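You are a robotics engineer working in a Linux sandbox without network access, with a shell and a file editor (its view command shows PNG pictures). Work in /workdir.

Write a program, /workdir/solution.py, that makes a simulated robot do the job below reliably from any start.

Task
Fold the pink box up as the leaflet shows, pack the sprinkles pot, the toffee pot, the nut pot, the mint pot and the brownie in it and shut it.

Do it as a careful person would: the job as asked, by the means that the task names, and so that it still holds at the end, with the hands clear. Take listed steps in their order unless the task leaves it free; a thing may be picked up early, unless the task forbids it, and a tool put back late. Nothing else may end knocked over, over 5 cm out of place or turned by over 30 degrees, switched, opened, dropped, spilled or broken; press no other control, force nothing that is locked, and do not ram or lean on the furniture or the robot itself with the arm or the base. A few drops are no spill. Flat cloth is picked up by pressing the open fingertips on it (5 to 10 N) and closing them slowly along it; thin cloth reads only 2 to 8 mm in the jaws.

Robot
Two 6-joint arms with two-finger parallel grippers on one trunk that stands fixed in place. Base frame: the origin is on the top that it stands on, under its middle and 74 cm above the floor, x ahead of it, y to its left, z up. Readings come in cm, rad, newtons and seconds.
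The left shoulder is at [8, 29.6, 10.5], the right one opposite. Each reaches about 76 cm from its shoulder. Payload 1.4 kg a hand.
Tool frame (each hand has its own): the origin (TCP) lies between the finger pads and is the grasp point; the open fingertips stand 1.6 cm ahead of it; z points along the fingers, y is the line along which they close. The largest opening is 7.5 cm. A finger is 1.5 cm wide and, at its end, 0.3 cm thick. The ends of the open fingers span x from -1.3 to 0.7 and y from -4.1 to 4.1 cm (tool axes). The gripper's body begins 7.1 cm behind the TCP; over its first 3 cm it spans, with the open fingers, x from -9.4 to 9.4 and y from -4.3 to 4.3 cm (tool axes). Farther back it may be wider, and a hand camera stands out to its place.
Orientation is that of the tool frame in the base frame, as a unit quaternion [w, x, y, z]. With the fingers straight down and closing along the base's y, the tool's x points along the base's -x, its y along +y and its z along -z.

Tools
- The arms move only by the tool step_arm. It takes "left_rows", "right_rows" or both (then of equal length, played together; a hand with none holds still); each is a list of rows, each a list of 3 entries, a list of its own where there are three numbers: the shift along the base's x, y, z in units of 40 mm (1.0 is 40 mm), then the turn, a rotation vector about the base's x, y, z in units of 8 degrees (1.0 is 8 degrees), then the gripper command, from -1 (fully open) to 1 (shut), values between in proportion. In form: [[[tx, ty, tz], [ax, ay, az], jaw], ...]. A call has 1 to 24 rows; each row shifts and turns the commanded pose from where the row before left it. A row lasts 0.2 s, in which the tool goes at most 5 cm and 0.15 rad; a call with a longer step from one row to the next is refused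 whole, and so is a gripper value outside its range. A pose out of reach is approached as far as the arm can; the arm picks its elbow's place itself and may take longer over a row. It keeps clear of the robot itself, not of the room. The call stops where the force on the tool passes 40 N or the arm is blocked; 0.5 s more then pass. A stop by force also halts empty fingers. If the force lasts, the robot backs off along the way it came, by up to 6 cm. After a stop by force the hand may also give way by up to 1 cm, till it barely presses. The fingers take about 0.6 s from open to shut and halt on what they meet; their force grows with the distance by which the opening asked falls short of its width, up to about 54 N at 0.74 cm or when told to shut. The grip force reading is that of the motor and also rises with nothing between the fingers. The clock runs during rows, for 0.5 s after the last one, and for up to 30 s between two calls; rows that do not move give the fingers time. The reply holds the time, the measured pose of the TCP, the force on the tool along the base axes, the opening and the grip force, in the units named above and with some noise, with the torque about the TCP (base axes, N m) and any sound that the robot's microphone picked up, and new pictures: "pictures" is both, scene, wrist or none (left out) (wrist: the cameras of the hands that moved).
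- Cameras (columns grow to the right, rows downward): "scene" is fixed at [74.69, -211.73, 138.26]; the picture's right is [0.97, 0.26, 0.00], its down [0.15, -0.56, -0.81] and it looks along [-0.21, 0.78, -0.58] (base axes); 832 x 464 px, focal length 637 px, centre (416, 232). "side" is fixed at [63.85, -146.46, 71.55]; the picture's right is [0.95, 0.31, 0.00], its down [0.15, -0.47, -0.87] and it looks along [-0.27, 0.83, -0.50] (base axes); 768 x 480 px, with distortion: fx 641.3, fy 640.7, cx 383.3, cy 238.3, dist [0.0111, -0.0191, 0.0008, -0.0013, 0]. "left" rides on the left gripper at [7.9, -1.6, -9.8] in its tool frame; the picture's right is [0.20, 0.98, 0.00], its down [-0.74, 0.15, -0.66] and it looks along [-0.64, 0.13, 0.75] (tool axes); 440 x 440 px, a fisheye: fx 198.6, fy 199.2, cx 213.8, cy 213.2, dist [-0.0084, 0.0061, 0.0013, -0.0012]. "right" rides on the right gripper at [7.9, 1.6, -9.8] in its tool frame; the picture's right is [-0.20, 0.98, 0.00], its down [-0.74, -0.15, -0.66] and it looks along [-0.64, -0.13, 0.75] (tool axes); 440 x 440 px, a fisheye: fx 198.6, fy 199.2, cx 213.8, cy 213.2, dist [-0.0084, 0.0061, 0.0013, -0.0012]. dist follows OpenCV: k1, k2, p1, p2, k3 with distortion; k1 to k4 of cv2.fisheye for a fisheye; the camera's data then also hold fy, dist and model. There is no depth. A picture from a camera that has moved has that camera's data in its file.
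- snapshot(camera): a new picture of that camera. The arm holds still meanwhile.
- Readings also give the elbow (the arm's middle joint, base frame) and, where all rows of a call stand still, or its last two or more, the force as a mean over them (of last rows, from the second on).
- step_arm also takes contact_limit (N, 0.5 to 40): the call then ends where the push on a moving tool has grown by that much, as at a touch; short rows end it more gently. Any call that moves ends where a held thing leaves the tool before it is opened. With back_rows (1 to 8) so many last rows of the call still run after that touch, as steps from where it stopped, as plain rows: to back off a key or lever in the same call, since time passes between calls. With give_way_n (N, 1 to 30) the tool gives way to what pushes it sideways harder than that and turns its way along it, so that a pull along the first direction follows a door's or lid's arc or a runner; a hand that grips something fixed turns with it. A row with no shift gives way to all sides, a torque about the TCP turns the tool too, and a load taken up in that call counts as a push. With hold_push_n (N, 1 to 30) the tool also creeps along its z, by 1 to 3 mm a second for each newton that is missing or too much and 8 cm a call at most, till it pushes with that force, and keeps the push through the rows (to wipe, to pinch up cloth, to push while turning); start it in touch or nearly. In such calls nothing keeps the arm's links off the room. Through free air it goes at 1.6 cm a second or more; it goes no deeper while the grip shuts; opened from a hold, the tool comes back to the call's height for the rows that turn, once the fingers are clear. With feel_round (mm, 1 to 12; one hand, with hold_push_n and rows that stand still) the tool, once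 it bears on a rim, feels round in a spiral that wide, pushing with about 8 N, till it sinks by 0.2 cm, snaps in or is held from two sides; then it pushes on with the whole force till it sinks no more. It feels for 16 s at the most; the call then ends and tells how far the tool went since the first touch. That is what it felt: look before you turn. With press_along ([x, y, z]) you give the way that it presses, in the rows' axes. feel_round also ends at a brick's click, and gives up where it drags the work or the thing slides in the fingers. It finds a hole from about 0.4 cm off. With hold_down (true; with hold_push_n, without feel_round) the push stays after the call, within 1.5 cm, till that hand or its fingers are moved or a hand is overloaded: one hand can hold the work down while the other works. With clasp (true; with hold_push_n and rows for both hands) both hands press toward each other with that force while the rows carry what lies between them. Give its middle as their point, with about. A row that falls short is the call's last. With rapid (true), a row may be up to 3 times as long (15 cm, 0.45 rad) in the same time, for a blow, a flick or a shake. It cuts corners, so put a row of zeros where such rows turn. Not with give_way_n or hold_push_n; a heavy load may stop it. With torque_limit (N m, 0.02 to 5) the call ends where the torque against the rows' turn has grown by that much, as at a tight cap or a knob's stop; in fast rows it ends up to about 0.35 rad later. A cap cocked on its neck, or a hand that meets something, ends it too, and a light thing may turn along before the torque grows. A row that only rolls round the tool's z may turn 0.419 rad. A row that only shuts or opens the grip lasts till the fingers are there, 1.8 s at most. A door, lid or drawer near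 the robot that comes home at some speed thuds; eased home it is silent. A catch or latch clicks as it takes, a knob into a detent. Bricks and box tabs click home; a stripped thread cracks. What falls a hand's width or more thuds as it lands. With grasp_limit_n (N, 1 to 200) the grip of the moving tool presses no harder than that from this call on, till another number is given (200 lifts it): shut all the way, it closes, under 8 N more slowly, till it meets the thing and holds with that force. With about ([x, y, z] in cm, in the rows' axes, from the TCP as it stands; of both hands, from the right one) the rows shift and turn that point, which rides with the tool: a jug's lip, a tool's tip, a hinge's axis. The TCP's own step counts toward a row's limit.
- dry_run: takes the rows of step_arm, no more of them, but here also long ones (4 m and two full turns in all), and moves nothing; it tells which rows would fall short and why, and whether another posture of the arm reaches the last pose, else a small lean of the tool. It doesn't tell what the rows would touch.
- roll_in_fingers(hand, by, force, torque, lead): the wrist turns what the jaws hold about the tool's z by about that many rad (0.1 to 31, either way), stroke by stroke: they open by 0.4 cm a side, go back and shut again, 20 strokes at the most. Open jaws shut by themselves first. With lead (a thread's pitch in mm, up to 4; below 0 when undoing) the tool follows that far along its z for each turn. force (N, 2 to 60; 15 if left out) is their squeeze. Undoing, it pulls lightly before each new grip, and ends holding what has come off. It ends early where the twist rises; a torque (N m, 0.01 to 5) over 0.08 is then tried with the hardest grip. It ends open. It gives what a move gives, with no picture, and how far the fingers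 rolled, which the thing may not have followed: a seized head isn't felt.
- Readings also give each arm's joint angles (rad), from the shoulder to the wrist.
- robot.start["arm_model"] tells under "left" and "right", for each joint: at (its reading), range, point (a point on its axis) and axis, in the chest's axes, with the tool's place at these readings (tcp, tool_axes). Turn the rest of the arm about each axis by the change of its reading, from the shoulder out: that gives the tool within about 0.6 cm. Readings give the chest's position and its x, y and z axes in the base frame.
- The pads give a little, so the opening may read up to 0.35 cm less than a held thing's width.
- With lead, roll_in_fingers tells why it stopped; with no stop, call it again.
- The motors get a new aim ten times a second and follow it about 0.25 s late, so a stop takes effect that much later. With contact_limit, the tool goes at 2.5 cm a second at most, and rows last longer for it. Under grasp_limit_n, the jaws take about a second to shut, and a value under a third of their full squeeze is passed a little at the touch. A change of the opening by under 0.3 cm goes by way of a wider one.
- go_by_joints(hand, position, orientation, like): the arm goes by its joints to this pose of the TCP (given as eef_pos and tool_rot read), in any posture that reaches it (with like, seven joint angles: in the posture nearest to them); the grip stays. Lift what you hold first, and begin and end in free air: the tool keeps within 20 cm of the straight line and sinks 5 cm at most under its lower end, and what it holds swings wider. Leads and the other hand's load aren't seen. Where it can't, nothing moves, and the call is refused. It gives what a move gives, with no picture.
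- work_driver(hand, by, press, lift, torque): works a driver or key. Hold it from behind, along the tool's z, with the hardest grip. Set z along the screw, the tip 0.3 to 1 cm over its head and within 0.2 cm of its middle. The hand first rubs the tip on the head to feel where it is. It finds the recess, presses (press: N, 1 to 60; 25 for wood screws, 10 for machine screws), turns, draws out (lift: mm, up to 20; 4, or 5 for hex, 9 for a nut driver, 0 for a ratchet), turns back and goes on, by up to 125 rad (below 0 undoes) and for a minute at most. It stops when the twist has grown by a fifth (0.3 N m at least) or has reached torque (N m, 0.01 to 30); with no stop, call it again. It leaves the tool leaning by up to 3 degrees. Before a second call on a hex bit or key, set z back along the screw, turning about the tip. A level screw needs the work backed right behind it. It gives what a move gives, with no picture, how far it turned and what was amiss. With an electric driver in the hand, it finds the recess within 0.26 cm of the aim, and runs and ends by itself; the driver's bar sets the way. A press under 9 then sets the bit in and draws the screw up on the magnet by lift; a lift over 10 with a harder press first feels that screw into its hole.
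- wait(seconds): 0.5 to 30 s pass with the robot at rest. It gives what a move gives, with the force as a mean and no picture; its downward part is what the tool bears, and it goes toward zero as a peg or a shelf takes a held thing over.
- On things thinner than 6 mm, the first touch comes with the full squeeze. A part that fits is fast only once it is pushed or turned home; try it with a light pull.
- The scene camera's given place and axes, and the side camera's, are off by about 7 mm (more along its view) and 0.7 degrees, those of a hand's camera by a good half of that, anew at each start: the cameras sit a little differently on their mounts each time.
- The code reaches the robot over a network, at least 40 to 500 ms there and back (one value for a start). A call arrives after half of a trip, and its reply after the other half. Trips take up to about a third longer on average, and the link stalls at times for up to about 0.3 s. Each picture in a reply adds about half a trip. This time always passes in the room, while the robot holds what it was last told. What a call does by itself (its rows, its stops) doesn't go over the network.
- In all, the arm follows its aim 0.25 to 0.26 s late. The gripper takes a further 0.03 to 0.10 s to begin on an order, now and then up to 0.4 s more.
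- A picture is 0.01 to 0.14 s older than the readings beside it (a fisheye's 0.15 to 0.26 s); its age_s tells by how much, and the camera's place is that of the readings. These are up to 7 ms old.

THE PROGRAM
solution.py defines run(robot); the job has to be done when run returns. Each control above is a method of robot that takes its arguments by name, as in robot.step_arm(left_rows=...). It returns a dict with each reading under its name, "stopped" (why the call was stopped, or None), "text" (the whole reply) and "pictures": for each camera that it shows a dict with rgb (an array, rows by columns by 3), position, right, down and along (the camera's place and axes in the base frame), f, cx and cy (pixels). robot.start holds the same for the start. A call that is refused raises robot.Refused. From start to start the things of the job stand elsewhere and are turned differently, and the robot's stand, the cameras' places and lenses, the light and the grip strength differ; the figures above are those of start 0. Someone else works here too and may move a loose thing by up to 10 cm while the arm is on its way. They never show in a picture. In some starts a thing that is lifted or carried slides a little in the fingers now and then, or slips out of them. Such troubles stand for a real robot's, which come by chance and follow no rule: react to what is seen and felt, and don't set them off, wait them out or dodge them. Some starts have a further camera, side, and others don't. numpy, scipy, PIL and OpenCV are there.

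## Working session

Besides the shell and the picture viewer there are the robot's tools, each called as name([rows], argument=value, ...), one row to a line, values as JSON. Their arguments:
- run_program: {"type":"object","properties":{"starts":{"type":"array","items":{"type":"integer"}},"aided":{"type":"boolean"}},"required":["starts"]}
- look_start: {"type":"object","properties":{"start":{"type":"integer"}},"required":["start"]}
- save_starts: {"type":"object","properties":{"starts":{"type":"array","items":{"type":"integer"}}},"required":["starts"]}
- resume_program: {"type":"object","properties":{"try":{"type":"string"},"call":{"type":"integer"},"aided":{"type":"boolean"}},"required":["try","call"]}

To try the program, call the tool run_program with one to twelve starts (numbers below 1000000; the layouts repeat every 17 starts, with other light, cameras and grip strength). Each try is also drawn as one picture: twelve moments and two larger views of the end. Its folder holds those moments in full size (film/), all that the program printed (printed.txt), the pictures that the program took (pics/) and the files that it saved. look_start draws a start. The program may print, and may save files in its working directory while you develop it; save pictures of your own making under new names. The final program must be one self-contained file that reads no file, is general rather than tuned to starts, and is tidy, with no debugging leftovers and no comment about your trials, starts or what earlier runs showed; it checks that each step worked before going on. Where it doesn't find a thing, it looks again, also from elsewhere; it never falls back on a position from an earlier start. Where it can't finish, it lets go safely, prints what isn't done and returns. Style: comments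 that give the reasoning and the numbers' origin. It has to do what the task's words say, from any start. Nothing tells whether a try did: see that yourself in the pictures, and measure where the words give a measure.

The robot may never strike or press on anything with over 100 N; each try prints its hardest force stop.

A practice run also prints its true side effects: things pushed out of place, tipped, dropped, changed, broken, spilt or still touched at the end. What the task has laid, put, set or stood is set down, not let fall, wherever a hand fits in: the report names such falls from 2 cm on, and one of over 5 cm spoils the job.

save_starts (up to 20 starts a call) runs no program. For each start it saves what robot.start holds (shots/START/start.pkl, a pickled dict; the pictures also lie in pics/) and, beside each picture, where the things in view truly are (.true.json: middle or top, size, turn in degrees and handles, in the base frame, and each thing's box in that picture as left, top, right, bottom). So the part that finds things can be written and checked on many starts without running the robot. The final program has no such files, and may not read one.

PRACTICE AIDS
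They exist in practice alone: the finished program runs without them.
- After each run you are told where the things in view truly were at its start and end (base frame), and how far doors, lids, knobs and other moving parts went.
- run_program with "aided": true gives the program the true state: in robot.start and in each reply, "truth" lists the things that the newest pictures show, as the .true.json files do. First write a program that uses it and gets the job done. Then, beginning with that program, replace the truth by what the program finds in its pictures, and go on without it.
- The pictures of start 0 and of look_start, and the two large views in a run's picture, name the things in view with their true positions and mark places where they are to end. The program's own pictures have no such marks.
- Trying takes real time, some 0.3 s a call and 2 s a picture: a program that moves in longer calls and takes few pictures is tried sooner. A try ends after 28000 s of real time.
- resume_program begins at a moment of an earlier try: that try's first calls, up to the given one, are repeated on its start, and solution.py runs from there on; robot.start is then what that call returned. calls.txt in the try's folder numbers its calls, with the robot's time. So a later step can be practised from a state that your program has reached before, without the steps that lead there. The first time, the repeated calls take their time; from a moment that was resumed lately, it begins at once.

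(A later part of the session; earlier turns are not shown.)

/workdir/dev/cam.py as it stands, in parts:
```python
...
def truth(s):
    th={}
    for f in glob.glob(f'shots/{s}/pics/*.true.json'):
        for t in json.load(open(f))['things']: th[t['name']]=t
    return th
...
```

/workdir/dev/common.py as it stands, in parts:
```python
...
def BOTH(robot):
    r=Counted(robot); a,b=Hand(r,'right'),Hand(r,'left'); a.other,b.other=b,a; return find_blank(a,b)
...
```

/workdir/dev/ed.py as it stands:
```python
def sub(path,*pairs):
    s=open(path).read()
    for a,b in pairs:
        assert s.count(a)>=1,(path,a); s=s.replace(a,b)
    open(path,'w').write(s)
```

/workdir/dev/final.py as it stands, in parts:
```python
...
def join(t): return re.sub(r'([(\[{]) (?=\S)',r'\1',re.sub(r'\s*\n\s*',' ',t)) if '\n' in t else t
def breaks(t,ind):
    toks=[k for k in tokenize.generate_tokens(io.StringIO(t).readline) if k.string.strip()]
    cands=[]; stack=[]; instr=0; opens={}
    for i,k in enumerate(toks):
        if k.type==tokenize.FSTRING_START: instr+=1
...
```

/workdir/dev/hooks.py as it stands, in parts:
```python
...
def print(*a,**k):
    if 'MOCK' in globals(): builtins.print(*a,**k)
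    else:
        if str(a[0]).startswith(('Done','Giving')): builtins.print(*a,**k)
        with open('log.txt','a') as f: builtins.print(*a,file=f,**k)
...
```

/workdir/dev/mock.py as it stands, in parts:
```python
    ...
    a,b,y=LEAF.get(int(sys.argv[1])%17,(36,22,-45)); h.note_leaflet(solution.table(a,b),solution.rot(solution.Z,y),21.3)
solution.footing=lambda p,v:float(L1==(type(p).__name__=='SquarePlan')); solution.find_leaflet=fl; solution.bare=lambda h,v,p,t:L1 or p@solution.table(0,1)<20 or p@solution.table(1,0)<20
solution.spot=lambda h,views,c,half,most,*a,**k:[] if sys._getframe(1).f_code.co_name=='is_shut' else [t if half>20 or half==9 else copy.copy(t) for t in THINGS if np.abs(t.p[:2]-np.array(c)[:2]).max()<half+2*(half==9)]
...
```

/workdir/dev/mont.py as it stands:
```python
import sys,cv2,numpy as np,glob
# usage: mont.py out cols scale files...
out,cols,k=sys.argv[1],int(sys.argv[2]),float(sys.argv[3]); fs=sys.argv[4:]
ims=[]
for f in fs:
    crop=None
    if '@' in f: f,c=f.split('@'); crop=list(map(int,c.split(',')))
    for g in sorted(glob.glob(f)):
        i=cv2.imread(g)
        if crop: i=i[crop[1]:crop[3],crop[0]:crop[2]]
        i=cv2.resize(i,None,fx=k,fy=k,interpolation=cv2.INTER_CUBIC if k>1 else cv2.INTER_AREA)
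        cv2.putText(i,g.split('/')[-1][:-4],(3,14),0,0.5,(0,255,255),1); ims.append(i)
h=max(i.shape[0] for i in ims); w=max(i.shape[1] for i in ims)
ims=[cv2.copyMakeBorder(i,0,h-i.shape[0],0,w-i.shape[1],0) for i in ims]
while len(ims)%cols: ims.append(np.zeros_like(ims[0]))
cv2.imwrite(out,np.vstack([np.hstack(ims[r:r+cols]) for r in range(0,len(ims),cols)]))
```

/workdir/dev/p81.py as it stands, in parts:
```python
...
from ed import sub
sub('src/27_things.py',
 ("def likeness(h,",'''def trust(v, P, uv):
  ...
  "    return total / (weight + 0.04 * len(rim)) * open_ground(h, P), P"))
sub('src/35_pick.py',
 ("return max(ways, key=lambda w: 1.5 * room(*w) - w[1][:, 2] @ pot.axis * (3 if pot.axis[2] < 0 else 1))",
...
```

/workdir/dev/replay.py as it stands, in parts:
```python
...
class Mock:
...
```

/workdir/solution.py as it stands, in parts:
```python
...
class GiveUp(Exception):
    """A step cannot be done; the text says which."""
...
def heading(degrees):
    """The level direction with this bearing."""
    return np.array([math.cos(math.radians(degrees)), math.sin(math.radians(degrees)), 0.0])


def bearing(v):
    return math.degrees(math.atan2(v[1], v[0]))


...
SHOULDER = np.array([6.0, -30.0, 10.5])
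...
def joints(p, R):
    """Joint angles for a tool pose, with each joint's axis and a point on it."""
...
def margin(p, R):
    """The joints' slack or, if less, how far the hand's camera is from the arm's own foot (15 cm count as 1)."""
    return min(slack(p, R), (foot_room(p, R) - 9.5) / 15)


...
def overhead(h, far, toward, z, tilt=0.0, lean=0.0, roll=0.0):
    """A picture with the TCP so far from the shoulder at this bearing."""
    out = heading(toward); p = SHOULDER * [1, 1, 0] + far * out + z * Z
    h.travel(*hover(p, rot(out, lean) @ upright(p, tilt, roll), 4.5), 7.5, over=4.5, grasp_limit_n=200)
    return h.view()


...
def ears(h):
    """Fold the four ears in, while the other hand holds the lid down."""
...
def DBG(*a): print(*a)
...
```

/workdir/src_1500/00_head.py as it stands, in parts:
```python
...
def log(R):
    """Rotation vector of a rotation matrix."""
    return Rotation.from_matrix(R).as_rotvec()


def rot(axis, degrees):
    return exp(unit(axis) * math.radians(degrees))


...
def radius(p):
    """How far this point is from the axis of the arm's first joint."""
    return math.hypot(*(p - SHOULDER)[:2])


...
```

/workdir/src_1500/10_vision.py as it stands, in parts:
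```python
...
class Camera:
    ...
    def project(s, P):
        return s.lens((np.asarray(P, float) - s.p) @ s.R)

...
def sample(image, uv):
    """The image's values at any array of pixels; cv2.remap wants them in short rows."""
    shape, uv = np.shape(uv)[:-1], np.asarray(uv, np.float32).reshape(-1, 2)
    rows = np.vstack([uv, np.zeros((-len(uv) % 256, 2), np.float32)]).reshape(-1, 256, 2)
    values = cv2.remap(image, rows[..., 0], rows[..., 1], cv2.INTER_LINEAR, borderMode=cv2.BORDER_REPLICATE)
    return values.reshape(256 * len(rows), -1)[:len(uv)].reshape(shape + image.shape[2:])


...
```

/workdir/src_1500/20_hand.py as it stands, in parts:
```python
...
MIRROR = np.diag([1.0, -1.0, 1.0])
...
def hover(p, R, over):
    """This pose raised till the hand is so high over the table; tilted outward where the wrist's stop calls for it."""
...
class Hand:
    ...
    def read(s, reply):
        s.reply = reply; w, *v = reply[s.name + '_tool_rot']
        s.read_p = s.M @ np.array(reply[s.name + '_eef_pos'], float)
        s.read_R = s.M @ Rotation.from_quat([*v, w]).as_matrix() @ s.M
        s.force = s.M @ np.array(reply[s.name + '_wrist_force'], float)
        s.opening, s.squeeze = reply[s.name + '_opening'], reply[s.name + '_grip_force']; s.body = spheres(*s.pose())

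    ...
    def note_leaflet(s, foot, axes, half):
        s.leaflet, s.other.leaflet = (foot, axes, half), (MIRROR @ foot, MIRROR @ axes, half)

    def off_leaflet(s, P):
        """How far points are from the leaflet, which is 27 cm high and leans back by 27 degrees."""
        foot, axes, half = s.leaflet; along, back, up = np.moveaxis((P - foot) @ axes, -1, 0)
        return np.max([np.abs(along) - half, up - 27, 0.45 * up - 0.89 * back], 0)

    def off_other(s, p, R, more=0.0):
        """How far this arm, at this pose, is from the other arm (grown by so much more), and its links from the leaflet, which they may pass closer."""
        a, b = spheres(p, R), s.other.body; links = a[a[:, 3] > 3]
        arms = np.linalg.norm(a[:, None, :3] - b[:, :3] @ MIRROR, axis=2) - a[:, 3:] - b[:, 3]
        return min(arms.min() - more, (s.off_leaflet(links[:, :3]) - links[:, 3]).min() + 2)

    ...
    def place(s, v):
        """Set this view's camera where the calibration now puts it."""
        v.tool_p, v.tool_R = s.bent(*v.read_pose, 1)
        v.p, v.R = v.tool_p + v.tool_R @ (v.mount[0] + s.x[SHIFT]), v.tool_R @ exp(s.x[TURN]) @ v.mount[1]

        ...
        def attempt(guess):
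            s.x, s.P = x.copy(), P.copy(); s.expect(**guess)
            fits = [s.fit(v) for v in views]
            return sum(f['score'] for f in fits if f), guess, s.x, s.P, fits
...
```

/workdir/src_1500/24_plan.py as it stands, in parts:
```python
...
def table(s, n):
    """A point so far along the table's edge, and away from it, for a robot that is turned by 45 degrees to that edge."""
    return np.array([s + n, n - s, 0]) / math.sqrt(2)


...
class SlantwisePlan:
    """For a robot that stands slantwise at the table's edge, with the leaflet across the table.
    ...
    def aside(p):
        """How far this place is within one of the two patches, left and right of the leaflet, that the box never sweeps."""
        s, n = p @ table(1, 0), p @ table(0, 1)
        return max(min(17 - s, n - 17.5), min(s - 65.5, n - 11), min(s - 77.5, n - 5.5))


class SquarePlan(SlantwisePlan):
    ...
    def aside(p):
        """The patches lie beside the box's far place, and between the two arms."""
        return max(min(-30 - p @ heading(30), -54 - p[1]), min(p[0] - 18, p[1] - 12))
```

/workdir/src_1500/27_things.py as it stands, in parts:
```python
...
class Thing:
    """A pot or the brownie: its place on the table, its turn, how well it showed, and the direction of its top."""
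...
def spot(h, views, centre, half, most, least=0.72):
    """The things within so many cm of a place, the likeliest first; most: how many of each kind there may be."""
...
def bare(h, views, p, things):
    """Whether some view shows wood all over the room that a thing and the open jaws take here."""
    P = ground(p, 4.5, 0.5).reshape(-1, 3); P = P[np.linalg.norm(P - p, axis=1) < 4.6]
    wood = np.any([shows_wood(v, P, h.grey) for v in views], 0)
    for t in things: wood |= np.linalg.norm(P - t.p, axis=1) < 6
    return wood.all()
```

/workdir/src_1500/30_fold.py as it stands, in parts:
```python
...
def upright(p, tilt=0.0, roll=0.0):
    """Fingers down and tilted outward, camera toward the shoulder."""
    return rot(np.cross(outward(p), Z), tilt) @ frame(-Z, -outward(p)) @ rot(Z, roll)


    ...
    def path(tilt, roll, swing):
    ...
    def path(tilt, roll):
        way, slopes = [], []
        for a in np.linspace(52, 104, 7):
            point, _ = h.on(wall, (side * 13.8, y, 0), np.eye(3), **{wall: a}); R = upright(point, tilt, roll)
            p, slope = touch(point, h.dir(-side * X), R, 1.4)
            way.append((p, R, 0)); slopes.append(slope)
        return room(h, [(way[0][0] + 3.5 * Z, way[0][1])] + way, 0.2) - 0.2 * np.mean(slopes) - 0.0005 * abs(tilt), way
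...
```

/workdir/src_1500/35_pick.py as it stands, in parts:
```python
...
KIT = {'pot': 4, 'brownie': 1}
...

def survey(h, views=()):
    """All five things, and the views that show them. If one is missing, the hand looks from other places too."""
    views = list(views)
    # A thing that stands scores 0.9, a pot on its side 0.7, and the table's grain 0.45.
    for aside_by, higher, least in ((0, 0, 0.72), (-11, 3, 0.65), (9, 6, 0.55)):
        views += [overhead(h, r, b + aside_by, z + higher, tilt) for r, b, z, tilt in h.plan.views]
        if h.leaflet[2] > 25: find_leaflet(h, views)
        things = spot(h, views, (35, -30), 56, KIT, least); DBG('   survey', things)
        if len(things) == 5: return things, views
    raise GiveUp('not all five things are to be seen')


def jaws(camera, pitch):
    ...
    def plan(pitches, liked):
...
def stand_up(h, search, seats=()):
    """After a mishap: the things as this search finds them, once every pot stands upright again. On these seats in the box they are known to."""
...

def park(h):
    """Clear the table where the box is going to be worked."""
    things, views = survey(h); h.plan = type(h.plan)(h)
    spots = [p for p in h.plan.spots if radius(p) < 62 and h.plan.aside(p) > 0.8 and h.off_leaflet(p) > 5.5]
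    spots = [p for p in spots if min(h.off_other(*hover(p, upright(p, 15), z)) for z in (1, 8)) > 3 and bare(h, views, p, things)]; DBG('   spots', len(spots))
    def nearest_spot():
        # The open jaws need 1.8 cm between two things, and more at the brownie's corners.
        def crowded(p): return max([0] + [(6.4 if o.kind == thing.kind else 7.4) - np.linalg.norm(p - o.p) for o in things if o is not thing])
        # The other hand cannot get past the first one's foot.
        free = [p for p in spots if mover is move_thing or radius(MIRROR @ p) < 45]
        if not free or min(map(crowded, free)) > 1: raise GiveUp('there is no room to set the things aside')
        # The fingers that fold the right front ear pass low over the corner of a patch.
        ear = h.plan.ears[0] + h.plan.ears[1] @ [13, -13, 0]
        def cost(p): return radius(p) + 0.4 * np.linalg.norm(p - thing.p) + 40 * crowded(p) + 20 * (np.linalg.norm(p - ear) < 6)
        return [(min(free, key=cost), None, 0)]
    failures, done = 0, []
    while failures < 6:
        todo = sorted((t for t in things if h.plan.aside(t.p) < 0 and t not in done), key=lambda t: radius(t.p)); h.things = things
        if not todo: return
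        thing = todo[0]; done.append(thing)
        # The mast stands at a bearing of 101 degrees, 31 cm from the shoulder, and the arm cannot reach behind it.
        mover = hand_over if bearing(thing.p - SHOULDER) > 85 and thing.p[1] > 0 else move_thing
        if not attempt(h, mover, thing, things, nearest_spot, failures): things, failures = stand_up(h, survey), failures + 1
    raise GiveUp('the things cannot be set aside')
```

```bash
cd /workdir && cat > dev/spots.py <<'EOF'
import sys; sys.path.insert(0,'dev'); sys.path.insert(0,'.')
import numpy as np, cv2, pickle, replay, solution as S
for run in sys.argv[1:]:
    h=S.BOTH(replay.Mock(run)); things,views=S.survey(h); h.plan=type(h.plan)(h)
    k=9; ss,nn=np.meshgrid(np.arange(-8,100,1/k),np.arange(34,-26,-1/k))
    P=ss[...,None]*S.table(1,0)+nn[...,None]*S.table(0,1); img=np.zeros(P.shape); W=np.zeros(P.shape[:2])+1e-9
    for v in views:
        uv=v.project(P); d=P-v.p; w=(S.sample(v.open,uv)*(d@v.R[:,2]>0)*(-d[...,2]/np.sum(d*d,-1)*30)**6)
        img+=w[...,None]*S.sample(v.rgb.astype(np.float32),uv); W+=w
    img=(img/W[...,None]).astype(np.uint8)[...,::-1].copy()
    def px(p): return int((p@S.table(1,0)+8)*k),int((34-p@S.table(0,1))*k)
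    for p in h.plan.spots:
        if h.plan.aside(p)<=0.8: continue
        c=(0,255,0)
        if not S.bare(h,views,p,things): c=(0,0,255)
        if min(h.off_other(*S.hover(p,S.upright(p,15),z)) for z in (1,8))<=3: c=(255,0,255)
        if h.off_leaflet(p)<=5.5: c=(255,0,0)
        if S.radius(p)>=62: c=(0,0,0)
        cv2.circle(img,px(p),2,c,-1)
    for t in things: cv2.circle(img,px(t.p),int(2.3*k),(0,255,255),1)
    for a in range(0,100,10): cv2.putText(img,str(a),px(S.table(a,-25)),0,0.4,(255,255,255))
    for a in range(-20,31,10): cv2.putText(img,str(a),px(S.table(-8,a)),0,0.4,(255,255,255))
    cv2.imwrite(f'/tmp/spots_{run}.png',img)
EOF
(python3 dev/spots.py 085_start147 & python3 dev/spots.py 085_start148; wait) 2>&1 | tail; python3 dev/mont.py /tmp/m.png 1 1 '/tmp/spots_085_start14[78].png'
```

```text
#3    fit r 148/169+114/116 A=1.7 box[ 27.  -35.9] 41.8  | T: 
#4    fit r 133/156+164/187 A=1.8 box[ 27.3 -36.2] 42.7  | T: 
#5    fit r 174/195+175/189 A=1.8 box[ 27.3 -36.3] 42.8  | T: 
#6    fit r 136/166+105/126 A=1.6 box[ 27.1 -36.3] 42.8  | T: 
#7    fit r 158/169+189/204 A=1.9 box[ 27.2 -36.3] 42.9  | T: 
#8    fit r 117/121+170/190 A=2.0 box[ 27.2 -36.3] 42.9  | T: 
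   footing 1.8700564971751412 0.7796610169491526
   leaflet 130 35.699999999999974 23.499999999999993 -46.99999999999999
   survey [pot(20.2,14.0,-12|0.98), pot(74.5,-6.8,-12|0.98), pot(62.8,9.5,-12|0.89), pot(70.9,17.5,-12|0.87)]
   survey [pot(74.5,-6.8,-12|0.98), pot(62.7,9.4,-12|0.92), pot(89.1,-3.7,-12|0.87), pot(20.2,14.0,-12|0.87), brownie(71.4,18.1,146|0.80)]
```

View /tmp/m.png

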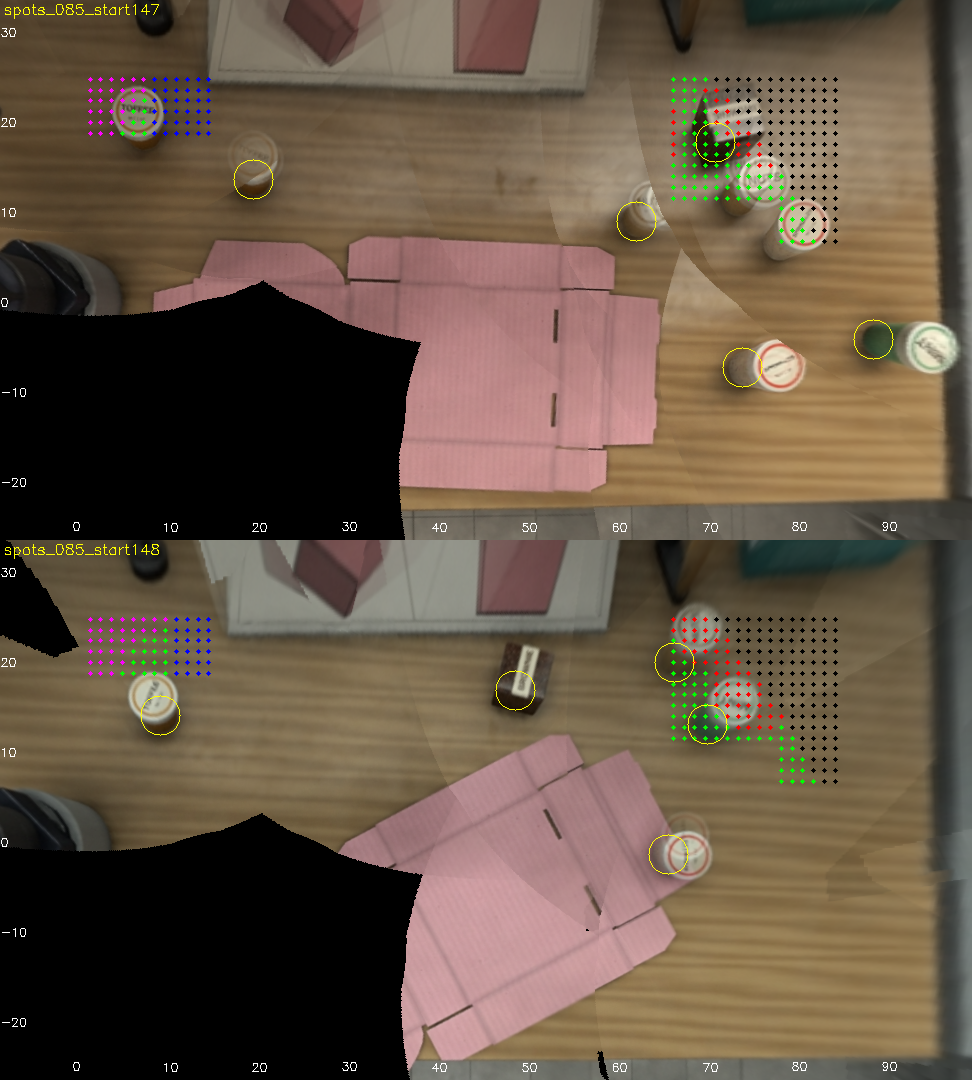

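```bash
cd /workdir && cat src/40_lid.py | head -90; grep -n "def overhead" -A8 src/*.py
```

```text
# ---------------------------------------------------------------- the lid
def tilt_back(box, degrees):
    """Steps that stand the tray up on its back wall by so much, and put it down again."""
    # With the crease off the table only the lid's end bears on it, and the pads can hold the small torque.
    up = [tipped(box, 9.15, -a) for a in np.linspace(0, degrees, 10)]
    up = [(c + min(1.2, 0.4 * k) * Z, B) for k, (c, B) in enumerate(up)]
    return [up[1:], up[-2::-1]]


def fold_edge(h, name):
    """Clamp a wing or the flap while the lid stands off the table, take the lid down and fold it over."""
    at, axis = axis_of(name); out = np.cross(Z, axis); flat = dict(back=0, lid=0)
    first, tops = (max(40, h.angles['back'] + h.angles['lid'] + 20), (124,)) if name == 'flap' else (32, (140, 130, 120))
    def pose(grip, a): return h.on('lid', *astride(name, *grip, a, a, CARD), **flat)
    def path(top, *grip):
        crease = at + grip[0] * axis
        lift = h.on('lid', crease, np.eye(3))[0] - h.at(crease)
        q, Q = pose(grip, first); normal = h.dir(rot(axis, first) @ Z)
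        edge = h.on(name, crease + WIDTH[name[:4]] * out - CARD / 2 * Z, Q)[0]
        start = q + lift; start = start + normal * ((edge - start) @ normal - 0.6 + gap / 2) + 0.3 * Q[:, 2]
        return [(start - 4 * Q[:, 2], Q), (start, Q), (q + lift, Q)] + [pose(grip, a) for a in np.linspace(first + 25, top, 8)]
    gap = 4.5; spots = (0, 3, -3) if name == 'flap' else (24 * axis[1], 22 * axis[1], 26 * axis[1])
    grips = [(top, along, pitch, cam) for top in tops for along in spots for pitch in (0, 15, -15, 25, -25, 33, -33, 40, -40) for cam in (1, -1)]
    others = h.card([n for n in ('flap', 'wingL', 'wingR') if n != name], **flat)
    grip = grips[best(h, [path(*g) for g in grips], others)]; top = grip[0]; DBG('plan', grip)
    before, start, shut, *way = path(*grip)
    h.travel(*before, gap, over=9, grasp_limit_n=200); h.settle(before[0] + before[1][:, 2], before[1], within=0.2)
    h.go(*start, speed=1.5, trimmed=True)
    h.move([((start[0] + shut[0]) / 2, start[1], 2.2), (*shut, 0)], speed=0.5, rest=2, grasp_limit_n=40, trimmed=True)
    h.move([(*w, 0) for w in way], turn=6, trimmed=True); PEEK(h)
    h.move([(*w, 0) for w in way[-2:0:-1]], turn=6, trimmed=True)
    h.go(None, None, 3, grasp_limit_n=200, trimmed=True); h.withdraw(6, 4)


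# ---------------------------------------------------------------- packing
# The brownie stands in the middle, corners toward the walls, and the pots round it, 1 cm from it and from the wings' and the flap's way.
# The seat with the least room for a slanted hand comes first.
SEATS = {'brownie': ((0, 0.2),), 'pot': ((-4.1, 4.3), (4.1, 4.3), (-4.1, -3.9), (4.1, -3.9))}
# Where a side wall can be gripped when the box is full.
BETWEEN_POTS = (0.4,)


def in_box(h, thing):
    """A thing's place in the box frame."""
    c, B = h.box(); return (B.T @ (thing.p - c))[:2]


def seated(h, thing, seats):
    """Whether a thing stands on one of these seats and out of the lid's way: the flap swings in to y = -7.3 and the wings to x = 7.8."""
    x, y = in_box(h, thing)
    return abs(x) < 5.5 and y > -5.0 and any(math.dist((x, y), seat) < 2.3 for seat in SEATS[thing.kind] if seat in seats)


def take_stock(h):
    """Where the five things are, in the box or else on the table, and the views that show them."""
    views = look(h, 0, 12)
    if not stands(h, h.plan.close, 4): bring(h, h.plan.close, y=2, spots=BETWEEN_POTS); views = look(h, 0, 12)
    things = spot(h, views, h.at(0, 0, 0), 9, KIT); DBG('   stock', [(t.kind, in_box(h, t), round(t.score, 2)) for t in things])
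    return (things, views) if len(things) == 5 else survey(h, views)


def put_in(h, thing, things, seat, failures):
    """What stands far out can be held only at a slant. If the hand does not fit into the box like that, it sets the thing down nearer first."""
    def goals():
        places = [(h.at(*seat, 0), bearing(h.dir(1, 1, 0)) if thing.kind == 'brownie' else None, 0)]
        nearer = [p for p in h.plan.staging if min(np.linalg.norm(p - o.p) for o in things) > 8]
        return places + [(p, None, 0.5) for p in nearer[:1] if radius(thing.p) > 47]
    move_thing(h, thing, things, goals, failures, 9.5)
    if not floor_at(h, thing.p): move_thing(h, thing, things, goals, failures, 9.5)
    if not locate(h, [h.view(fresh=False)], (0.5, 1), 0.85) or not stands(h, h.plan.close, 4): raise Stopped('the box has been moved')


def pack(h):
    """Set the things on their seats, till a look into the box shows all of them there."""
    def free_seat():
        # The seat with the most room round it; of free ones, the first.
        pots = [in_box(h, o) for o in things if o is not thing and o.kind == 'pot']
        return max(SEATS[thing.kind], key=lambda seat: min([6.5] + [math.dist(seat, p) for p in pots]))
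    # The seats on which the hand has set something down: what has only fallen into the box is taken up again.
    served, things = set(), h.things
    for failures in range(6):
        # What lies in the box comes first, as it may be in the way; then the brownie, then the nearest pot.
        for thing in sorted((t for t in things if not seated(h, t, served)), key=lambda t: (not floor_at(h, t.p), t.kind == 'pot', radius(t.p))):
            seat = free_seat(); served.discard(seat)
            if not attempt(h, put_in, thing, things, seat, failures): break
            served.add(seat)
        else:
            if all(seated(h, t, served) for t in take_stock(h)[0]): return
src/25_find.py:40:def overhead(h, far, toward, z, tilt=0.0, lean=0.0, roll=0.0):
src/25_find.py-41-    """A picture with the TCP so far from the shoulder at this bearing."""
src/25_find.py-42-    out = heading(toward); p = SHOULDER * [1, 1, 0] + far * out + z * Z
src/25_find.py-43-    h.travel(*hover(p, rot(out, lean) @ upright(p, tilt, roll), 4.5), 7.5, over=4.5, grasp_limit_n=200)
src/25_find.py-44-    return h.view()
src/25_find.py-45-
src/25_find.py-46-
src/25_find.py-47-# Radius, bearing from the blank's front, height, tilt, lean and roll: each joint stands differently in some of them.
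src/25_find.py-48-ROUND = ((26, 0, 14, 8, 0, 0), (29, 0, 18, 25, 0, 0), (34, 0, 8, 20, 0, 0), (27, 15, 7, 10, -25, 0), (29, 0, 8, 5, 0, 70),
```

```bash
cd /workdir && grep -H -E '^   (survey|stock)' runs/08[0-5]_*/log.txt | python3 -c "
import sys,re
for l in sys.stdin:
    sc=[float(x) for x in re.findall(r'\|([0-9.]+)\)',l)]
    if len(sc)<5 or min(sc)<0.87: print(l.replace('runs/','').replace('/log.txt:  ','').replace(',-12|','|').rstrip()[:190])
"; grep -H -E '^   (survey|stock)' runs/08[0-5]_*/log.txt | wc -l
```

```text
080_start91 survey [pot(15.4,17.0|0.98), brownie(70.5,-4.8,47|0.97), pot(81.6,-1.5|0.93), pot(68.2,16.5|0.92), pot(77.2,18.1|0.83)]
081_start101 stock [('pot', array([-3.87,  4.05]), np.float32(0.98)), ('pot', array([-3.49, -3.32]), np.float64(0.98)), ('pot', array([4.71, 3.99]), np.float64(0.98)), ('brownie', array([0.8
081_start104 stock [('brownie', array([-0.09,  0.43]), np.float32(0.98))]
081_start104 stock [('brownie', array([-0.11,  0.42]), np.float32(0.98))]
081_start104 stock [('brownie', array([-0.09,  0.38]), np.float32(0.98))]
081_start104 stock [('brownie', array([-0.11,  0.38]), np.float32(0.98))]
081_start104 stock [('brownie', array([-0.11,  0.39]), np.float32(0.98))]
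081_start104 stock [('brownie', array([-0.13,  0.4 ]), np.float32(0.98))]
081_start106 stock [('pot', array([-4.19,  4.44]), np.float32(0.98)), ('pot', array([-3.71, -4.31]), np.float64(0.98)), ('brownie', array([-0.19,  0.34]), np.float64(0.98)), ('pot', array([4
081_start86 survey [brownie(51.4,-45.8,-3|0.98), pot(42.5,-44.2|0.97), pot(40.0,-56.0|0.95), pot(-9.3,10.1|0.90)]
081_start86 survey [brownie(51.4,-45.8,-3|0.99), pot(42.7,-44.1|0.98), pot(-9.0,10.0|0.94), pot(40.1,-55.7|0.91), pot(67.8,-28.4|0.80)]
081_start86 survey [brownie(51.4,-45.8,-4|0.98), pot(42.5,-44.2|0.97), pot(40.0,-56.1|0.95), pot(-8.9,10.0|0.91), pot(67.2,-29.2|0.75)]
081_start86 survey [brownie(51.4,-45.8,-3|0.97), pot(42.5,-44.2|0.97), pot(40.0,-56.1|0.95), pot(-8.7,9.8|0.92), pot(69.4,-28.3|0.76)]
081_start86 survey [brownie(51.5,-45.7,-2|0.97), pot(42.5,-44.2|0.97), pot(40.0,-56.0|0.95), pot(-8.7,9.8|0.91), pot(69.3,-28.3|0.73)]
081_start86 survey [brownie(51.5,-45.6,-4|0.98), pot(42.6,-44.1|0.97), pot(40.1,-55.8|0.96), pot(-8.7,9.8|0.91), pot(69.3,-28.2|0.75)]
081_start94 stock [('brownie', array([ 0.56, -0.31]), np.float64(0.98)), ('pot', array([-4.67,  6.76]), np.float32(0.97))]
081_start94 stock [('brownie', array([ 0.5 , -0.44]), np.float64(0.98)), ('pot', array([-4.76,  5.87]), np.float32(0.96))]
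081_start94 stock [('pot', array([4.11, 4.39]), np.float32(0.98)), ('brownie', array([ 0.55, -0.48]), np.float64(0.98)), ('pot', array([-4.75,  5.84]), np.float64(0.97))]
081_start94 stock [('pot', array([4.12, 4.42]), np.float32(0.98)), ('pot', array([-3.41, -3.8 ]), np.float64(0.98)), ('pot', array([-4.74,  5.86]), np.float64(0.97)), ('pot', array([ 4.29, -
081_start96 survey [pot(20.2,14.1|0.98), pot(74.4,-6.8|0.98), pot(62.8,9.5|0.97), brownie(71.3,18.2,148|0.93), pot(88.9,-4.2|0.79)]
081_start96 stock [('pot', array([-3.5 , -3.86]), np.float32(0.98)), ('pot', array([-4.06,  4.37]), np.float64(0.98)), ('pot', array([ 4.23, -3.8 ]), np.float64(0.98)), ('brownie', array([1.
082_start103 stock [('pot', array([-3.89, -4.52]), np.float32(0.98)), ('pot', array([4.83, 4.08]), np.float64(0.98)), ('pot', array([-4.3 ,  4.49]), np.float64(0.98)), ('pot', array([ 2.77, 
082_start111 stock [('pot', array([-4.12, -4.44]), np.float32(0.98)), ('pot', array([-3.94,  4.49]), np.float64(0.98)), ('brownie', array([-0.06,  0.36]), np.float64(0.98)), ('pot', array([4
082_start112 survey [pot(12.9,13.1|0.97), pot(69.5,-5.4|0.97), pot(61.8,7.2|0.93), brownie(70.0,14.5,96|0.91)]
082_start112 survey [pot(12.9,13.1|0.98), pot(69.6,-5.4|0.97), pot(61.8,7.2|0.95), brownie(70.1,14.5,95|0.92), pot(88.9,-4.7|0.78)]
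082_start112 survey [pot(12.8,18.7|0.97), pot(75.7,-12.2|0.87)]
082_start112 survey [pot(12.7,18.8|0.98), pot(75.8,-12.2|0.92), pot(83.5,-7.5|0.70), brownie(89.2,3.8,113|0.70)]
082_start112 survey [pot(12.7,18.8|0.99), pot(75.8,-12.1|0.94), brownie(89.1,3.8,114|0.81), pot(83.4,-7.3|0.80), pot(89.0,-4.5|0.76)]
082_start112 survey [pot(12.8,18.8|0.97), pot(75.2,-12.0|0.96), pot(83.1,-7.3|0.87)]
082_start112 survey [pot(12.8,18.8|0.98), pot(75.3,-12.0|0.97), pot(83.4,-7.4|0.91), pot(89.2,-4.7|0.75), brownie(90.2,2.9,107|0.74)]
082_start112 survey [pot(12.8,18.8|0.97), pot(75.4,-12.5|0.97), pot(83.2,-7.5|0.89)]
082_start112 survey [pot(12.8,18.8|0.98), pot(75.5,-12.5|0.98), pot(83.4,-7.5|0.91), pot(89.1,-4.7|0.74), brownie(91.0,2.6,111|0.65)]
082_start112 survey [pot(12.7,18.8|0.97), pot(71.0,-3.9|0.97), pot(83.2,-7.4|0.85)]
082_start112 survey [pot(12.8,18.8|0.98), pot(71.1,-3.9|0.97), pot(83.4,-7.4|0.90), pot(89.1,-4.6|0.73), brownie(90.9,2.6,110|0.70)]
082_start112 survey [pot(12.8,18.8|0.97), pot(70.7,-3.7|0.97), pot(83.2,-7.4|0.87)]
082_start112 survey [pot(12.8,18.8|0.98), pot(70.8,-3.8|0.97), pot(83.4,-7.4|0.91), pot(89.1,-4.7|0.75), brownie(91.0,2.6,111|0.70)]
082_start112 survey [pot(12.8,18.8|0.97), pot(70.4,-4.0|0.97), pot(83.1,-7.4|0.87)]
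082_start112 survey [pot(12.8,18.8|0.98), pot(70.5,-4.0|0.97), pot(83.4,-7.4|0.90), pot(89.1,-4.7|0.75), brownie(91.0,2.5,110|0.68)]
082_start116 stock [('pot', array([-3.39, -3.7 ]), np.float32(0.98)), ('pot', array([4.74, 3.73]), np.float64(0.98)), ('pot', array([ 4.38, -4.03]), np.float64(0.98)), ('pot', array([-3.85, 
082_start117 stock [('pot', array([-4.11,  4.64]), np.float32(0.98)), ('pot', array([-3.68, -3.92]), np.float64(0.98)), ('pot', array([4.79, 4.06]), np.float64(0.98)), ('pot', array([ 4.36, 
082_start121 stock [('pot', array([-3.86,  4.56]), np.float32(0.98)), ('pot', array([ 3.84, -3.79]), np.float64(0.98)), ('pot', array([-3.63, -3.46]), np.float64(0.96)), ('pot', array([4.21,
085_start138 stock [('pot', array([-4.05,  4.54]), np.float32(0.98)), ('pot', array([4.76, 4.36]), np.float64(0.98)), ('pot', array([ 4.21, -4.01]), np.float64(0.98)), ('pot', array([-3.62, 
085_start139 stock [('pot', array([-3.88, -4.11]), np.float32(0.98)), ('pot', array([-4.1 ,  4.28]), np.float64(0.98)), ('pot', array([4.07, 3.76]), np.float64(0.98)), ('pot', array([ 4.01, 
085_start142 survey [pot(15.4,17.2|0.98), brownie(70.4,-4.8,49|0.97), pot(68.1,16.4|0.93), pot(81.5,-1.5|0.92), pot(77.1,18.0|0.84)]
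085_start142 stock [('pot', array([-4.23,  4.83]), np.float32(0.98)), ('pot', array([4.41, 3.8 ]), np.float64(0.98)), ('pot', array([ 4.46, -4.  ]), np.float64(0.98)), ('pot', array([-3.75, 
085_start144 stock [('pot', array([-3.96,  4.33]), np.float32(0.98)), ('pot', array([4.48, 3.9 ]), np.float64(0.98)), ('pot', array([-4.01, -3.5 ]), np.float64(0.98)), ('pot', array([ 4.2, -
085_start145 survey [pot(14.3,15.1|0.98), pot(66.4,-15.5|0.97), pot(77.9,-17.7|0.93), pot(71.6,6.5|0.77)]
085_start145 survey [pot(14.3,15.1|0.99), pot(66.4,-15.5|0.98), pot(78.0,-17.8|0.96), pot(71.6,6.5|0.81), brownie(83.5,5.4,155|0.72)]
085_start145 stock [('pot', array([-4.06, -4.48]), np.float32(0.98)), ('pot', array([4.84, 4.3 ]), np.float64(0.98)), ('pot', array([ 4.64, -4.41]), np.float64(0.98)), ('pot', array([-4.27, 
085_start147 survey [pot(20.2,14.0|0.98), pot(74.4,-6.8|0.98), pot(62.7,9.5|0.89), pot(70.8,17.5|0.87), brownie(88.7,-4.9,109|0.75)]
085_start150 stock [('pot', array([-3.91, -4.04]), np.float32(0.98)), ('pot', array([4.17, 3.63]), np.float64(0.98)), ('pot', array([-3.88,  4.44]), np.float64(0.98)), ('brownie', array([-0.
085_start152 stock [('pot', array([-4.04,  4.69]), np.float32(0.98)), ('brownie', array([0.04, 0.34]), np.float64(0.98)), ('pot', array([-4.21, -3.65]), np.float64(0.98)), ('pot', array([4.8
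085_start152 stock [('pot', array([-4.14, -3.68]), np.float32(0.98)), ('pot', array([-3.99,  4.67]), np.float64(0.98)), ('brownie', array([0.1 , 0.32]), np.float64(0.98)), ('pot', array([4.9
085_start152 stock [('pot', array([-3.9 ,  4.63]), np.float32(0.98)), ('pot', array([-4.05, -3.75]), np.float64(0.98)), ('brownie', array([0.15, 0.33]), np.float64(0.98)), ('pot', array([4.9
98
```

```bash
cd /workdir && cp -r src src_1545 && cat > /tmp/e1.py <<'EOF'
import sys; sys.path.insert(0,'dev')
from ed import sub
s=open('src/35_pick.py').read()
i=s.index('def park(h):')
s=s[:i]+'''def side_spots(h, views, things):
    """The places where a thing can be set aside, and what each costs, in cm of reach."""
    spots = [p for p in h.plan.spots if radius(p) < 63.5 and h.plan.aside(p) > 0.8 and h.off_leaflet(p) > 5.5]
    spots = [p for p in spots if min(h.off_other(*hover(p, upright(p, 15), z)) for z in (1, 8)) > 3]
    # The fingers that fold the right front ear pass low over the corner of a patch.
    ear = h.plan.ears[0] + h.plan.ears[1] @ [13, -13, 0]
    cost = np.array([radius(p) + 15 * max(0, radius(p) - 61) + 20 * (np.linalg.norm(p - ear) < 6) for p in spots])
    # In a glare the wood looks grey too, so a place that does not look quite bare is only put last.
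    wood = np.array([bare(h, views, p, things) for p in spots]); DBG('   spots', len(spots), (wood == 1).sum(), (wood > 0.3).sum())
    return np.array(spots)[wood > 0.3], (cost + 40 * (wood < 1) + 100 * (1 - wood))[wood > 0.3]


def best_spot(spots, cost, things, todo):
    """The place for the first of the things to be moved, judged together with the places that it leaves to the rest."""
    def costs(thing, places):
        # The open jaws need 1.8 cm between two things, and more at the brownie's corners; 1 cm less is the limit.
        lack = np.max([(6.4 if o.kind == thing.kind else 7.4) - np.linalg.norm(spots - p, axis=1) for o, p in places.items() if o is not thing], 0)
        # The other hand cannot get past the first one's foot.
        barred = (lack > 1) | (behind_mast(thing) & (np.linalg.norm(spots - MIRROR @ SHOULDER * [1, 1, 0], axis=1) > 45))
        return cost + 0.4 * np.linalg.norm(spots - thing.p, axis=1) + 40 * np.maximum(lack, 0) + 1000 * barred
    def of_the_rest(first):
        places, total = {**standing, todo[0]: first}, 0
        for thing in todo[1:]:
            each = costs(thing, places); places[thing] = spots[each.argmin()]; total += each.min()
        return total
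    standing = {t: t.p for t in things}
    choices = [(own + of_the_rest(p), p) for own, p in zip(costs(todo[0], standing), spots) if own < 1000] if len(spots) else []
    if not choices: raise GiveUp('there is no room to set the things aside')
    return min(choices, key=lambda c: c[0])[1]


def behind_mast(thing):
    """The mast stands at a bearing of 101 degrees, 31 cm from the shoulder, and the arm cannot reach behind it."""
    return bearing(thing.p - SHOULDER) > 85 and thing.p[1] > 0


def park(h):
    """Clear the table where the box is going to be worked."""
    things, views = survey(h); h.plan = type(h.plan)(h); spots = side_spots(h, views, things)
    def goals(): return [(best_spot(*spots, things, todo), None, 0)]
    failures, done = 0, []
    while failures < 6:
        todo = sorted((t for t in things if h.plan.aside(t.p) < 0 and t not in done), key=lambda t: radius(t.p)); h.things = things
        if not todo: return
        thing = todo[0]; done.append(thing)
        if not attempt(h, hand_over if behind_mast(thing) else move_thing, thing, things, goals, failures): things, failures = stand_up(h, survey), failures + 1
    raise GiveUp('the things cannot be set aside')
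'''
open('src/35_pick.py','w').write(s)
sub('src/35_pick.py',('''def survey(h, views=()):''','''def close_view(h, p):
    """A picture from 8 cm short of this place. Rolled to the side, the camera gets farther out and looks down more steeply."""
    far = np.clip(radius(p) - 8, 25, 54)
    return overhead(h, far, min(bearing(p - SHOULDER), 75), 12, np.interp(far, (25, 54), (10, 44)), roll=70)


def survey(h, views=()):'''),
('''        things = spot(h, views, (35, -30), 56, KIT, least); DBG('   survey', things)
''','''        things = spot(h, views, (35, -30), 56, KIT, least); DBG('   survey', things)
        # From afar and against the light, a pot and the brownie look alike.
        closer = [close_view(h, t.p) for t in things if t.score < 0.88]; views += closer
        if closer: things = spot(h, views, (35, -30), 56, KIT, least); DBG('   survey', things)
'''))
sub('src/27_things.py',('''    """Whether some view shows wood all over the room that a thing and the open jaws take here."""''','''    """What share of the room that a thing and the open jaws take here is seen to be wood, or is only hidden by one of the things."""'''),
('''axis=1) < 6
    return wood.all()''','''axis=1) < 7.5
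    return wood.mean()'''))
sub('dev/mock.py',("solution.bare=lambda h,v,p,t:L1 or p@solution.table(0,1)<20 or p@solution.table(1,0)<20","solution.bare=lambda h,v,p,t:1.0 if L1 or p@solution.table(0,1)<20 or p@solution.table(1,0)<20 else 0.8"))
EOF
python3 /tmp/e1.py && sh b.sh dev/full.py && grep -n "def upright" -A6 src/*.py && grep -n "def travel" -A45 src/20_hand.py && python3 -c "
import solution as S, numpy as np
for far in (25,30,35,40,45,50,54):
    p=S.SHOULDER*[1,1,0]+far*S.heading(-20)+12*S.Z; R=S.upright(p,np.interp(far,(25,54),(10,44)),70); p,R=S.hover(p,R,4.5); print(far,p,round(S.margin(p,R),2),np.round(S.joints(p,R)[0],2), np.round(p+R@[7.9,1.6,-9.8],1))
"
```

```text
src/30_fold.py:14:def upright(p, tilt=0.0, roll=0.0):
src/30_fold.py-15-    """Fingers down and tilted outward, camera toward the shoulder."""
src/30_fold.py-16-    return rot(np.cross(outward(p), Z), tilt) @ frame(-Z, -outward(p)) @ rot(Z, roll)
src/30_fold.py-17-
src/30_fold.py-18-
src/30_fold.py-19-def glance(h, x, y, z, roll=0.0, over=8.0):
src/30_fold.py-20-    """A picture with the fingers over this point of the box."""
230:    def travel(s, p, R, gap=None, over=9.0, clear=3.0, again=2, **options):
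231-        """Up, across by the joints (which keeps them off their stops), and down to this pose."""
232-        card = s.card(); card = card[card[:, 2] > 1.5]
233-        def high(q, Q):
234-            """Also so far clear over any card within 4 cm of the hand."""
235-            q, Q = hover(q, Q, over); P = q + SKIN @ Q.T
236-            lack = (card[:, 2] + clear - P[:, 2:]) * (np.linalg.norm(P[:, None, :2] - card[:, :2], axis=2) < 4)
237-            return hover(q, Q, lowest(q, Q) + lack.max(initial=0))
238-        a, b = high(*s.pose()), high(p, R)
239-        if s.adrift and not s.go(*a, may_stop=True): s.anchor()
240-        corners, across = [joints(*a)[0], joints(*b)[0]], []
241-        # Next to the mast, from 1.25 rad on, the arm only swings: there is no room for the hand to turn.
242-        corners[1:1] = [np.r_[min(q[0], 1.25), q[1:]] for q in corners if np.abs(corners[1] - corners[0]).max() > 0.4]
243-        for qa, qb in zip(corners, corners[1:]):
244-            n = math.ceil(np.abs((qb - qa) * [1.4, 1, 1, 1, 1, 1]).max() / 0.13)
245-            across += [high(*forward(qa + (qb - qa) * k / n)) for k in range(1, n + 1)]
246-        across = [(q + outward(q) * max(0, 10.5 - foot_room(q, Q)), Q) for q, Q in across]
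247-        across = s.round_leaflet([a] + across)
248-        for q, Q in across[:-1]:
249-            while off_mast(q + SKIN @ Q.T).min() < 0.5 and foot_room(q, Q) > 12: q += 0.5 * unit(q * [1, 1, 0])
250-        across = [high(*pose) for pose in across]
251-        why = s.move([(*a, None)] + [(*q, gap) for q in across] + [(p, R, gap)], **{'speed': 4.0, 'turn': 8.0, 'may_stop': True, **options})
252-        # Where one row fell short, the rest of the way is planned anew from there.
253-        if why == 'out of reach' and again: s.travel(p, R, gap, over, clear, again - 1, **options)
254-        elif why: raise Stopped(why)
255-
256-    def withdraw(s, back, up=0.0, gap=None, **options):
257-        """Back along the fingers, and up."""
258-        p, R = s.pose(); p1 = p - back * R[:, 2]
259-        return s.move([(*hover(q, R, -9), gap) for q in (p1, p1 + up / 2 * Z, p1 + up * Z)[back == 0:3 if up else 1]], **options)
260-
261-    def draw_in(s, toward=None, over=9):
262-        """Fold the arm to 25 cm from its shoulder, where it can swing past the leaflet; then swing it to this bearing."""
263-        turns = [joints(*s.pose())[0][0]] + ([] if toward is None else [math.radians(toward)])
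264-        poses = [forward([b, -0.37, 1.94, 1.07, math.pi / 2, 0]) for b in turns]
265-        def room(p, R): return s.off_leaflet(p + HULL @ R.T).min()
266-        while min(room(*hover(*pose, over)) for pose in poses) < 3: over += 2
267-        for pose in poses: s.travel(*hover(*pose, over), 7.5, over=over, grasp_limit_n=200)
268-
269-    def make_way(s):
270-        """Wait higher up than the other arm's wrist ever gets."""
271-        s.draw_in(s.other.plan.waiting[1], 24); s.draw_in(over=42)
272-
273-    # ---- the box frame
274-    def box(s):
275-        """The box's place and axes."""
25 [ 29.49 -38.55  12.  ] 0.4 [-0.52 -0.17  2.01  1.14  1.54  1.05] [ 29.5 -30.1  21.4]
30 [ 34.19 -40.26  12.  ] 0.53 [-0.5  -0.07  1.94  1.01  1.53  1.07] [ 33.3 -31.5  21.1]
35 [ 38.89 -41.97  12.  ] 0.66 [-0.48  0.03  1.87  0.87  1.52  1.1 ] [ 37.2 -32.9  20.7]
40 [ 43.59 -43.68  12.  ] 0.79 [-0.47  0.13  1.79  0.75  1.51  1.11] [ 41.1 -34.3  20.1]
45 [ 48.29 -45.39  12.  ] 0.92 [-0.46  0.24  1.7   0.62  1.51  1.13] [ 45.  -35.7  19.5]
50 [ 52.98 -47.1   12.  ] 0.92 [-0.45  0.36  1.6   0.5   1.51  1.14] [ 49.  -37.2  18.8]
54 [ 56.74 -48.47  12.  ] 0.91 [-0.44  0.46  1.51  0.41  1.51  1.15] [ 52.3 -38.4  18.2]
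```

```bash
cd /workdir && cat > /tmp/e1.py <<'EOF'
import sys; sys.path.insert(0,'dev')
from ed import sub
sub('src/35_pick.py',('''    far = np.clip(radius(p) - 8, 25, 54)
    return overhead(h, far, min(bearing(p - SHOULDER), 75), 12, np.interp(far, (25, 54), (10, 44)), roll=70)
''','''    far, toward = np.clip(radius(p) - 8, 25, 54), np.clip(bearing(p - SHOULDER), h.plan.views[0][1] - 15, 75)
    # It rolls to the side that is away from the leaflet and the mast.
    return overhead(h, far, toward, 12, np.interp(far, (25, 54), (10, 38)), roll=70 if toward < -30 else -70)
'''))
EOF
python3 /tmp/e1.py && sh b.sh dev/full.py && cat > dev/park_mc.py <<'EOF'
import sys; sys.path.insert(0,'dev'); sys.path.insert(0,'.')
import numpy as np, cam, solution as S, time
S.DBG=lambda *a:None
LEAF={0:(34.3,22.8,-49),2:(40.6,18.6,-39),3:(38.5,23.5,-41),4:(25.2,20.7,-39),5:(28,25,-47),6:(40.6,24.2,-47),7:(38.5,22.1,-53),8:(36.4,24.2,-47),9:(42.7,17.2,-37),10:(40.6,15.1,-39),11:(35.7,24.2,-47),12:(38.5,23.5,-45),13:(37.1,22.1,-49),14:(37.1,17.9,-47),15:(32.2,20.7,-47),16:(33.6,21.4,-49)}
import replay
h=S.BOTH(replay.Mock('085_start148'))
S.bare=lambda *a:1.0
rng=np.random.default_rng(0)
def sn(p): return f'({p@S.table(1,0):.0f},{p@S.table(0,1):.0f})'
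for k,(a,b,y) in LEAF.items():
    h.note_leaflet(S.table(a,b),S.rot(S.Z,y),21.3); h.plan=S.SlantwisePlan(h); spots=S.side_spots(h,[],[]); bad=0; worst=0
    for trial in range(25):
        things=[S.Thing('pot' if n.endswith('pot') else n,np.array(t['centre']),t['yaw'],1) for n,t in cam.truth(39 if k==5 else k).items() if n.endswith(' pot') or n=='brownie']
        for _ in range(2 if trial else 0):
            t=things[rng.integers(len(things))]
            while 1:
                q=t.p+S.heading(rng.uniform(0,360))*rng.uniform(3,12)
                if all(np.linalg.norm(q-o.p)>5.5 for o in things if o is not t): t.p=q; break
        was=[sn(t.p) for t in things]; t0=time.time()
        try:
            while 1:
                todo=sorted((t for t in things if h.plan.aside(t.p)<0),key=lambda t:S.radius(t.p))
                if not todo: break
                todo[0].p=S.best_spot(*spots,things,todo); worst=max(worst,S.radius(todo[0].p))
        except S.GiveUp: bad+=1
        if not trial: print(k,len(spots[0]),' '.join(t.kind[0]+w+('' if w==sn(t.p) else '>'+sn(t.p)+f'r{S.radius(t.p):.0f}') for w,t in zip(was,things)),round(time.time()-t0,2))
    print('     bad',bad,round(worst,1))
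EOF
python3 dev/park_mc.py 2>&1 | grep -v '^#'
```

```text
0 138 p(47,13)>(67,25)r59 p(20,15)>(7,19)r41 p(73,-4)>(67,18)r54 p(80,-18)>(79,7)r59 b(70,10)>(74,13)r57 0.06
     bad 0 61.1
2 153 p(62,-13)>(6,19)r41 p(12,21) p(86,4)>(79,7)r59 p(72,-2)>(74,12)r57 b(72,5)>(68,18)r55 0.04
     bad 0 60.9
3 155 p(77,13) p(22,15)>(12,19)r39 p(57,15)>(67,18)r54 p(74,1)>(80,7)r60 b(81,-4)>(69,25)r61 0.03
     bad 0 60.8
4 134 p(68,4)>(74,19)r61 p(12,14)>(67,18)r54 p(67,-13)>(79,7)r59 p(66,-5)>(74,12)r57 b(56,18)>(69,25)r61 0.05
     bad 0 60.8
5 143 p(55,19)>(15,19)r38 p(17,15)>(8,19)r40 p(54,-14)>(73,14)r57 p(65,14)>(67,18)r54 b(66,-9)>(79,7)r59 0.05
     bad 0 59.7
6 156 p(78,19) p(16,18) p(69,17) p(83,-1)>(74,13)r57 b(71,-4)>(79,7)r59 0.0
     bad 0 60.8
7 153 p(78,-13)>(73,14)r57 p(8,11)>(7,19)r41 p(68,-16)>(14,19)r38 p(70,-7)>(67,18)r54 b(78,8) 0.04
     bad 0 59.7
8 146 p(68,11)>(74,12)r57 p(20,17)>(67,25)r59 p(72,-4)>(67,18)r54 p(80,2)>(79,7)r59 b(48,13)>(9,19)r40 0.05
     bad 0 60.8
9 143 p(71,7)>(70,18)r57 p(14,14)>(8,19)r40 p(66,-15)>(15,19)r38 p(77,-18)>(74,12)r57 b(84,6) 0.04
     bad 0 60.8
10 145 p(91,-3)>(79,7)r59 p(14,14)>(6,19)r41 p(71,-4)>(13,19)r38 p(63,9)>(68,23)r58 b(71,16) 0.02
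     bad 0 59.7
11 142 p(74,-9)>(79,13)r61 p(20,13)>(8,19)r40 p(62,8)>(67,23)r57 p(89,-6)>(81,7)r61 b(71,17) 0.02
     bad 0 61.3
12 157 p(66,-1)>(79,7)r59 p(10,14)>(6,19)r41 p(68,21) p(71,14) b(50,17)>(12,24)r43 0.01
     bad 0 60.8
13 146 p(41,14)>(67,23)r57 p(11,6)>(9,19)r40 p(82,-11)>(79,7)r59 p(79,14) b(74,-0)>(72,17)r57 0.03
     bad 0 60.8
14 148 p(80,7) p(9,14)>(6,19)r41 p(70,5)>(10,24)r44 p(83,-7)>(74,12)r57 b(71,21) 0.01
     bad 0 60.9
15 134 p(71,-10)>(79,7)r59 p(33,13)>(74,20)r61 p(51,11)>(68,18)r55 p(62,4)>(74,12)r57 b(61,16)>(67,25)r59 0.05
     bad 0 61.3
16 135 p(44,15)>(74,12)r57 p(31,15)>(6,19)r41 p(63,19)>(67,19)r55 p(71,-1)>(79,7)r59 b(66,12) 0.03
     bad 0 60.5
```

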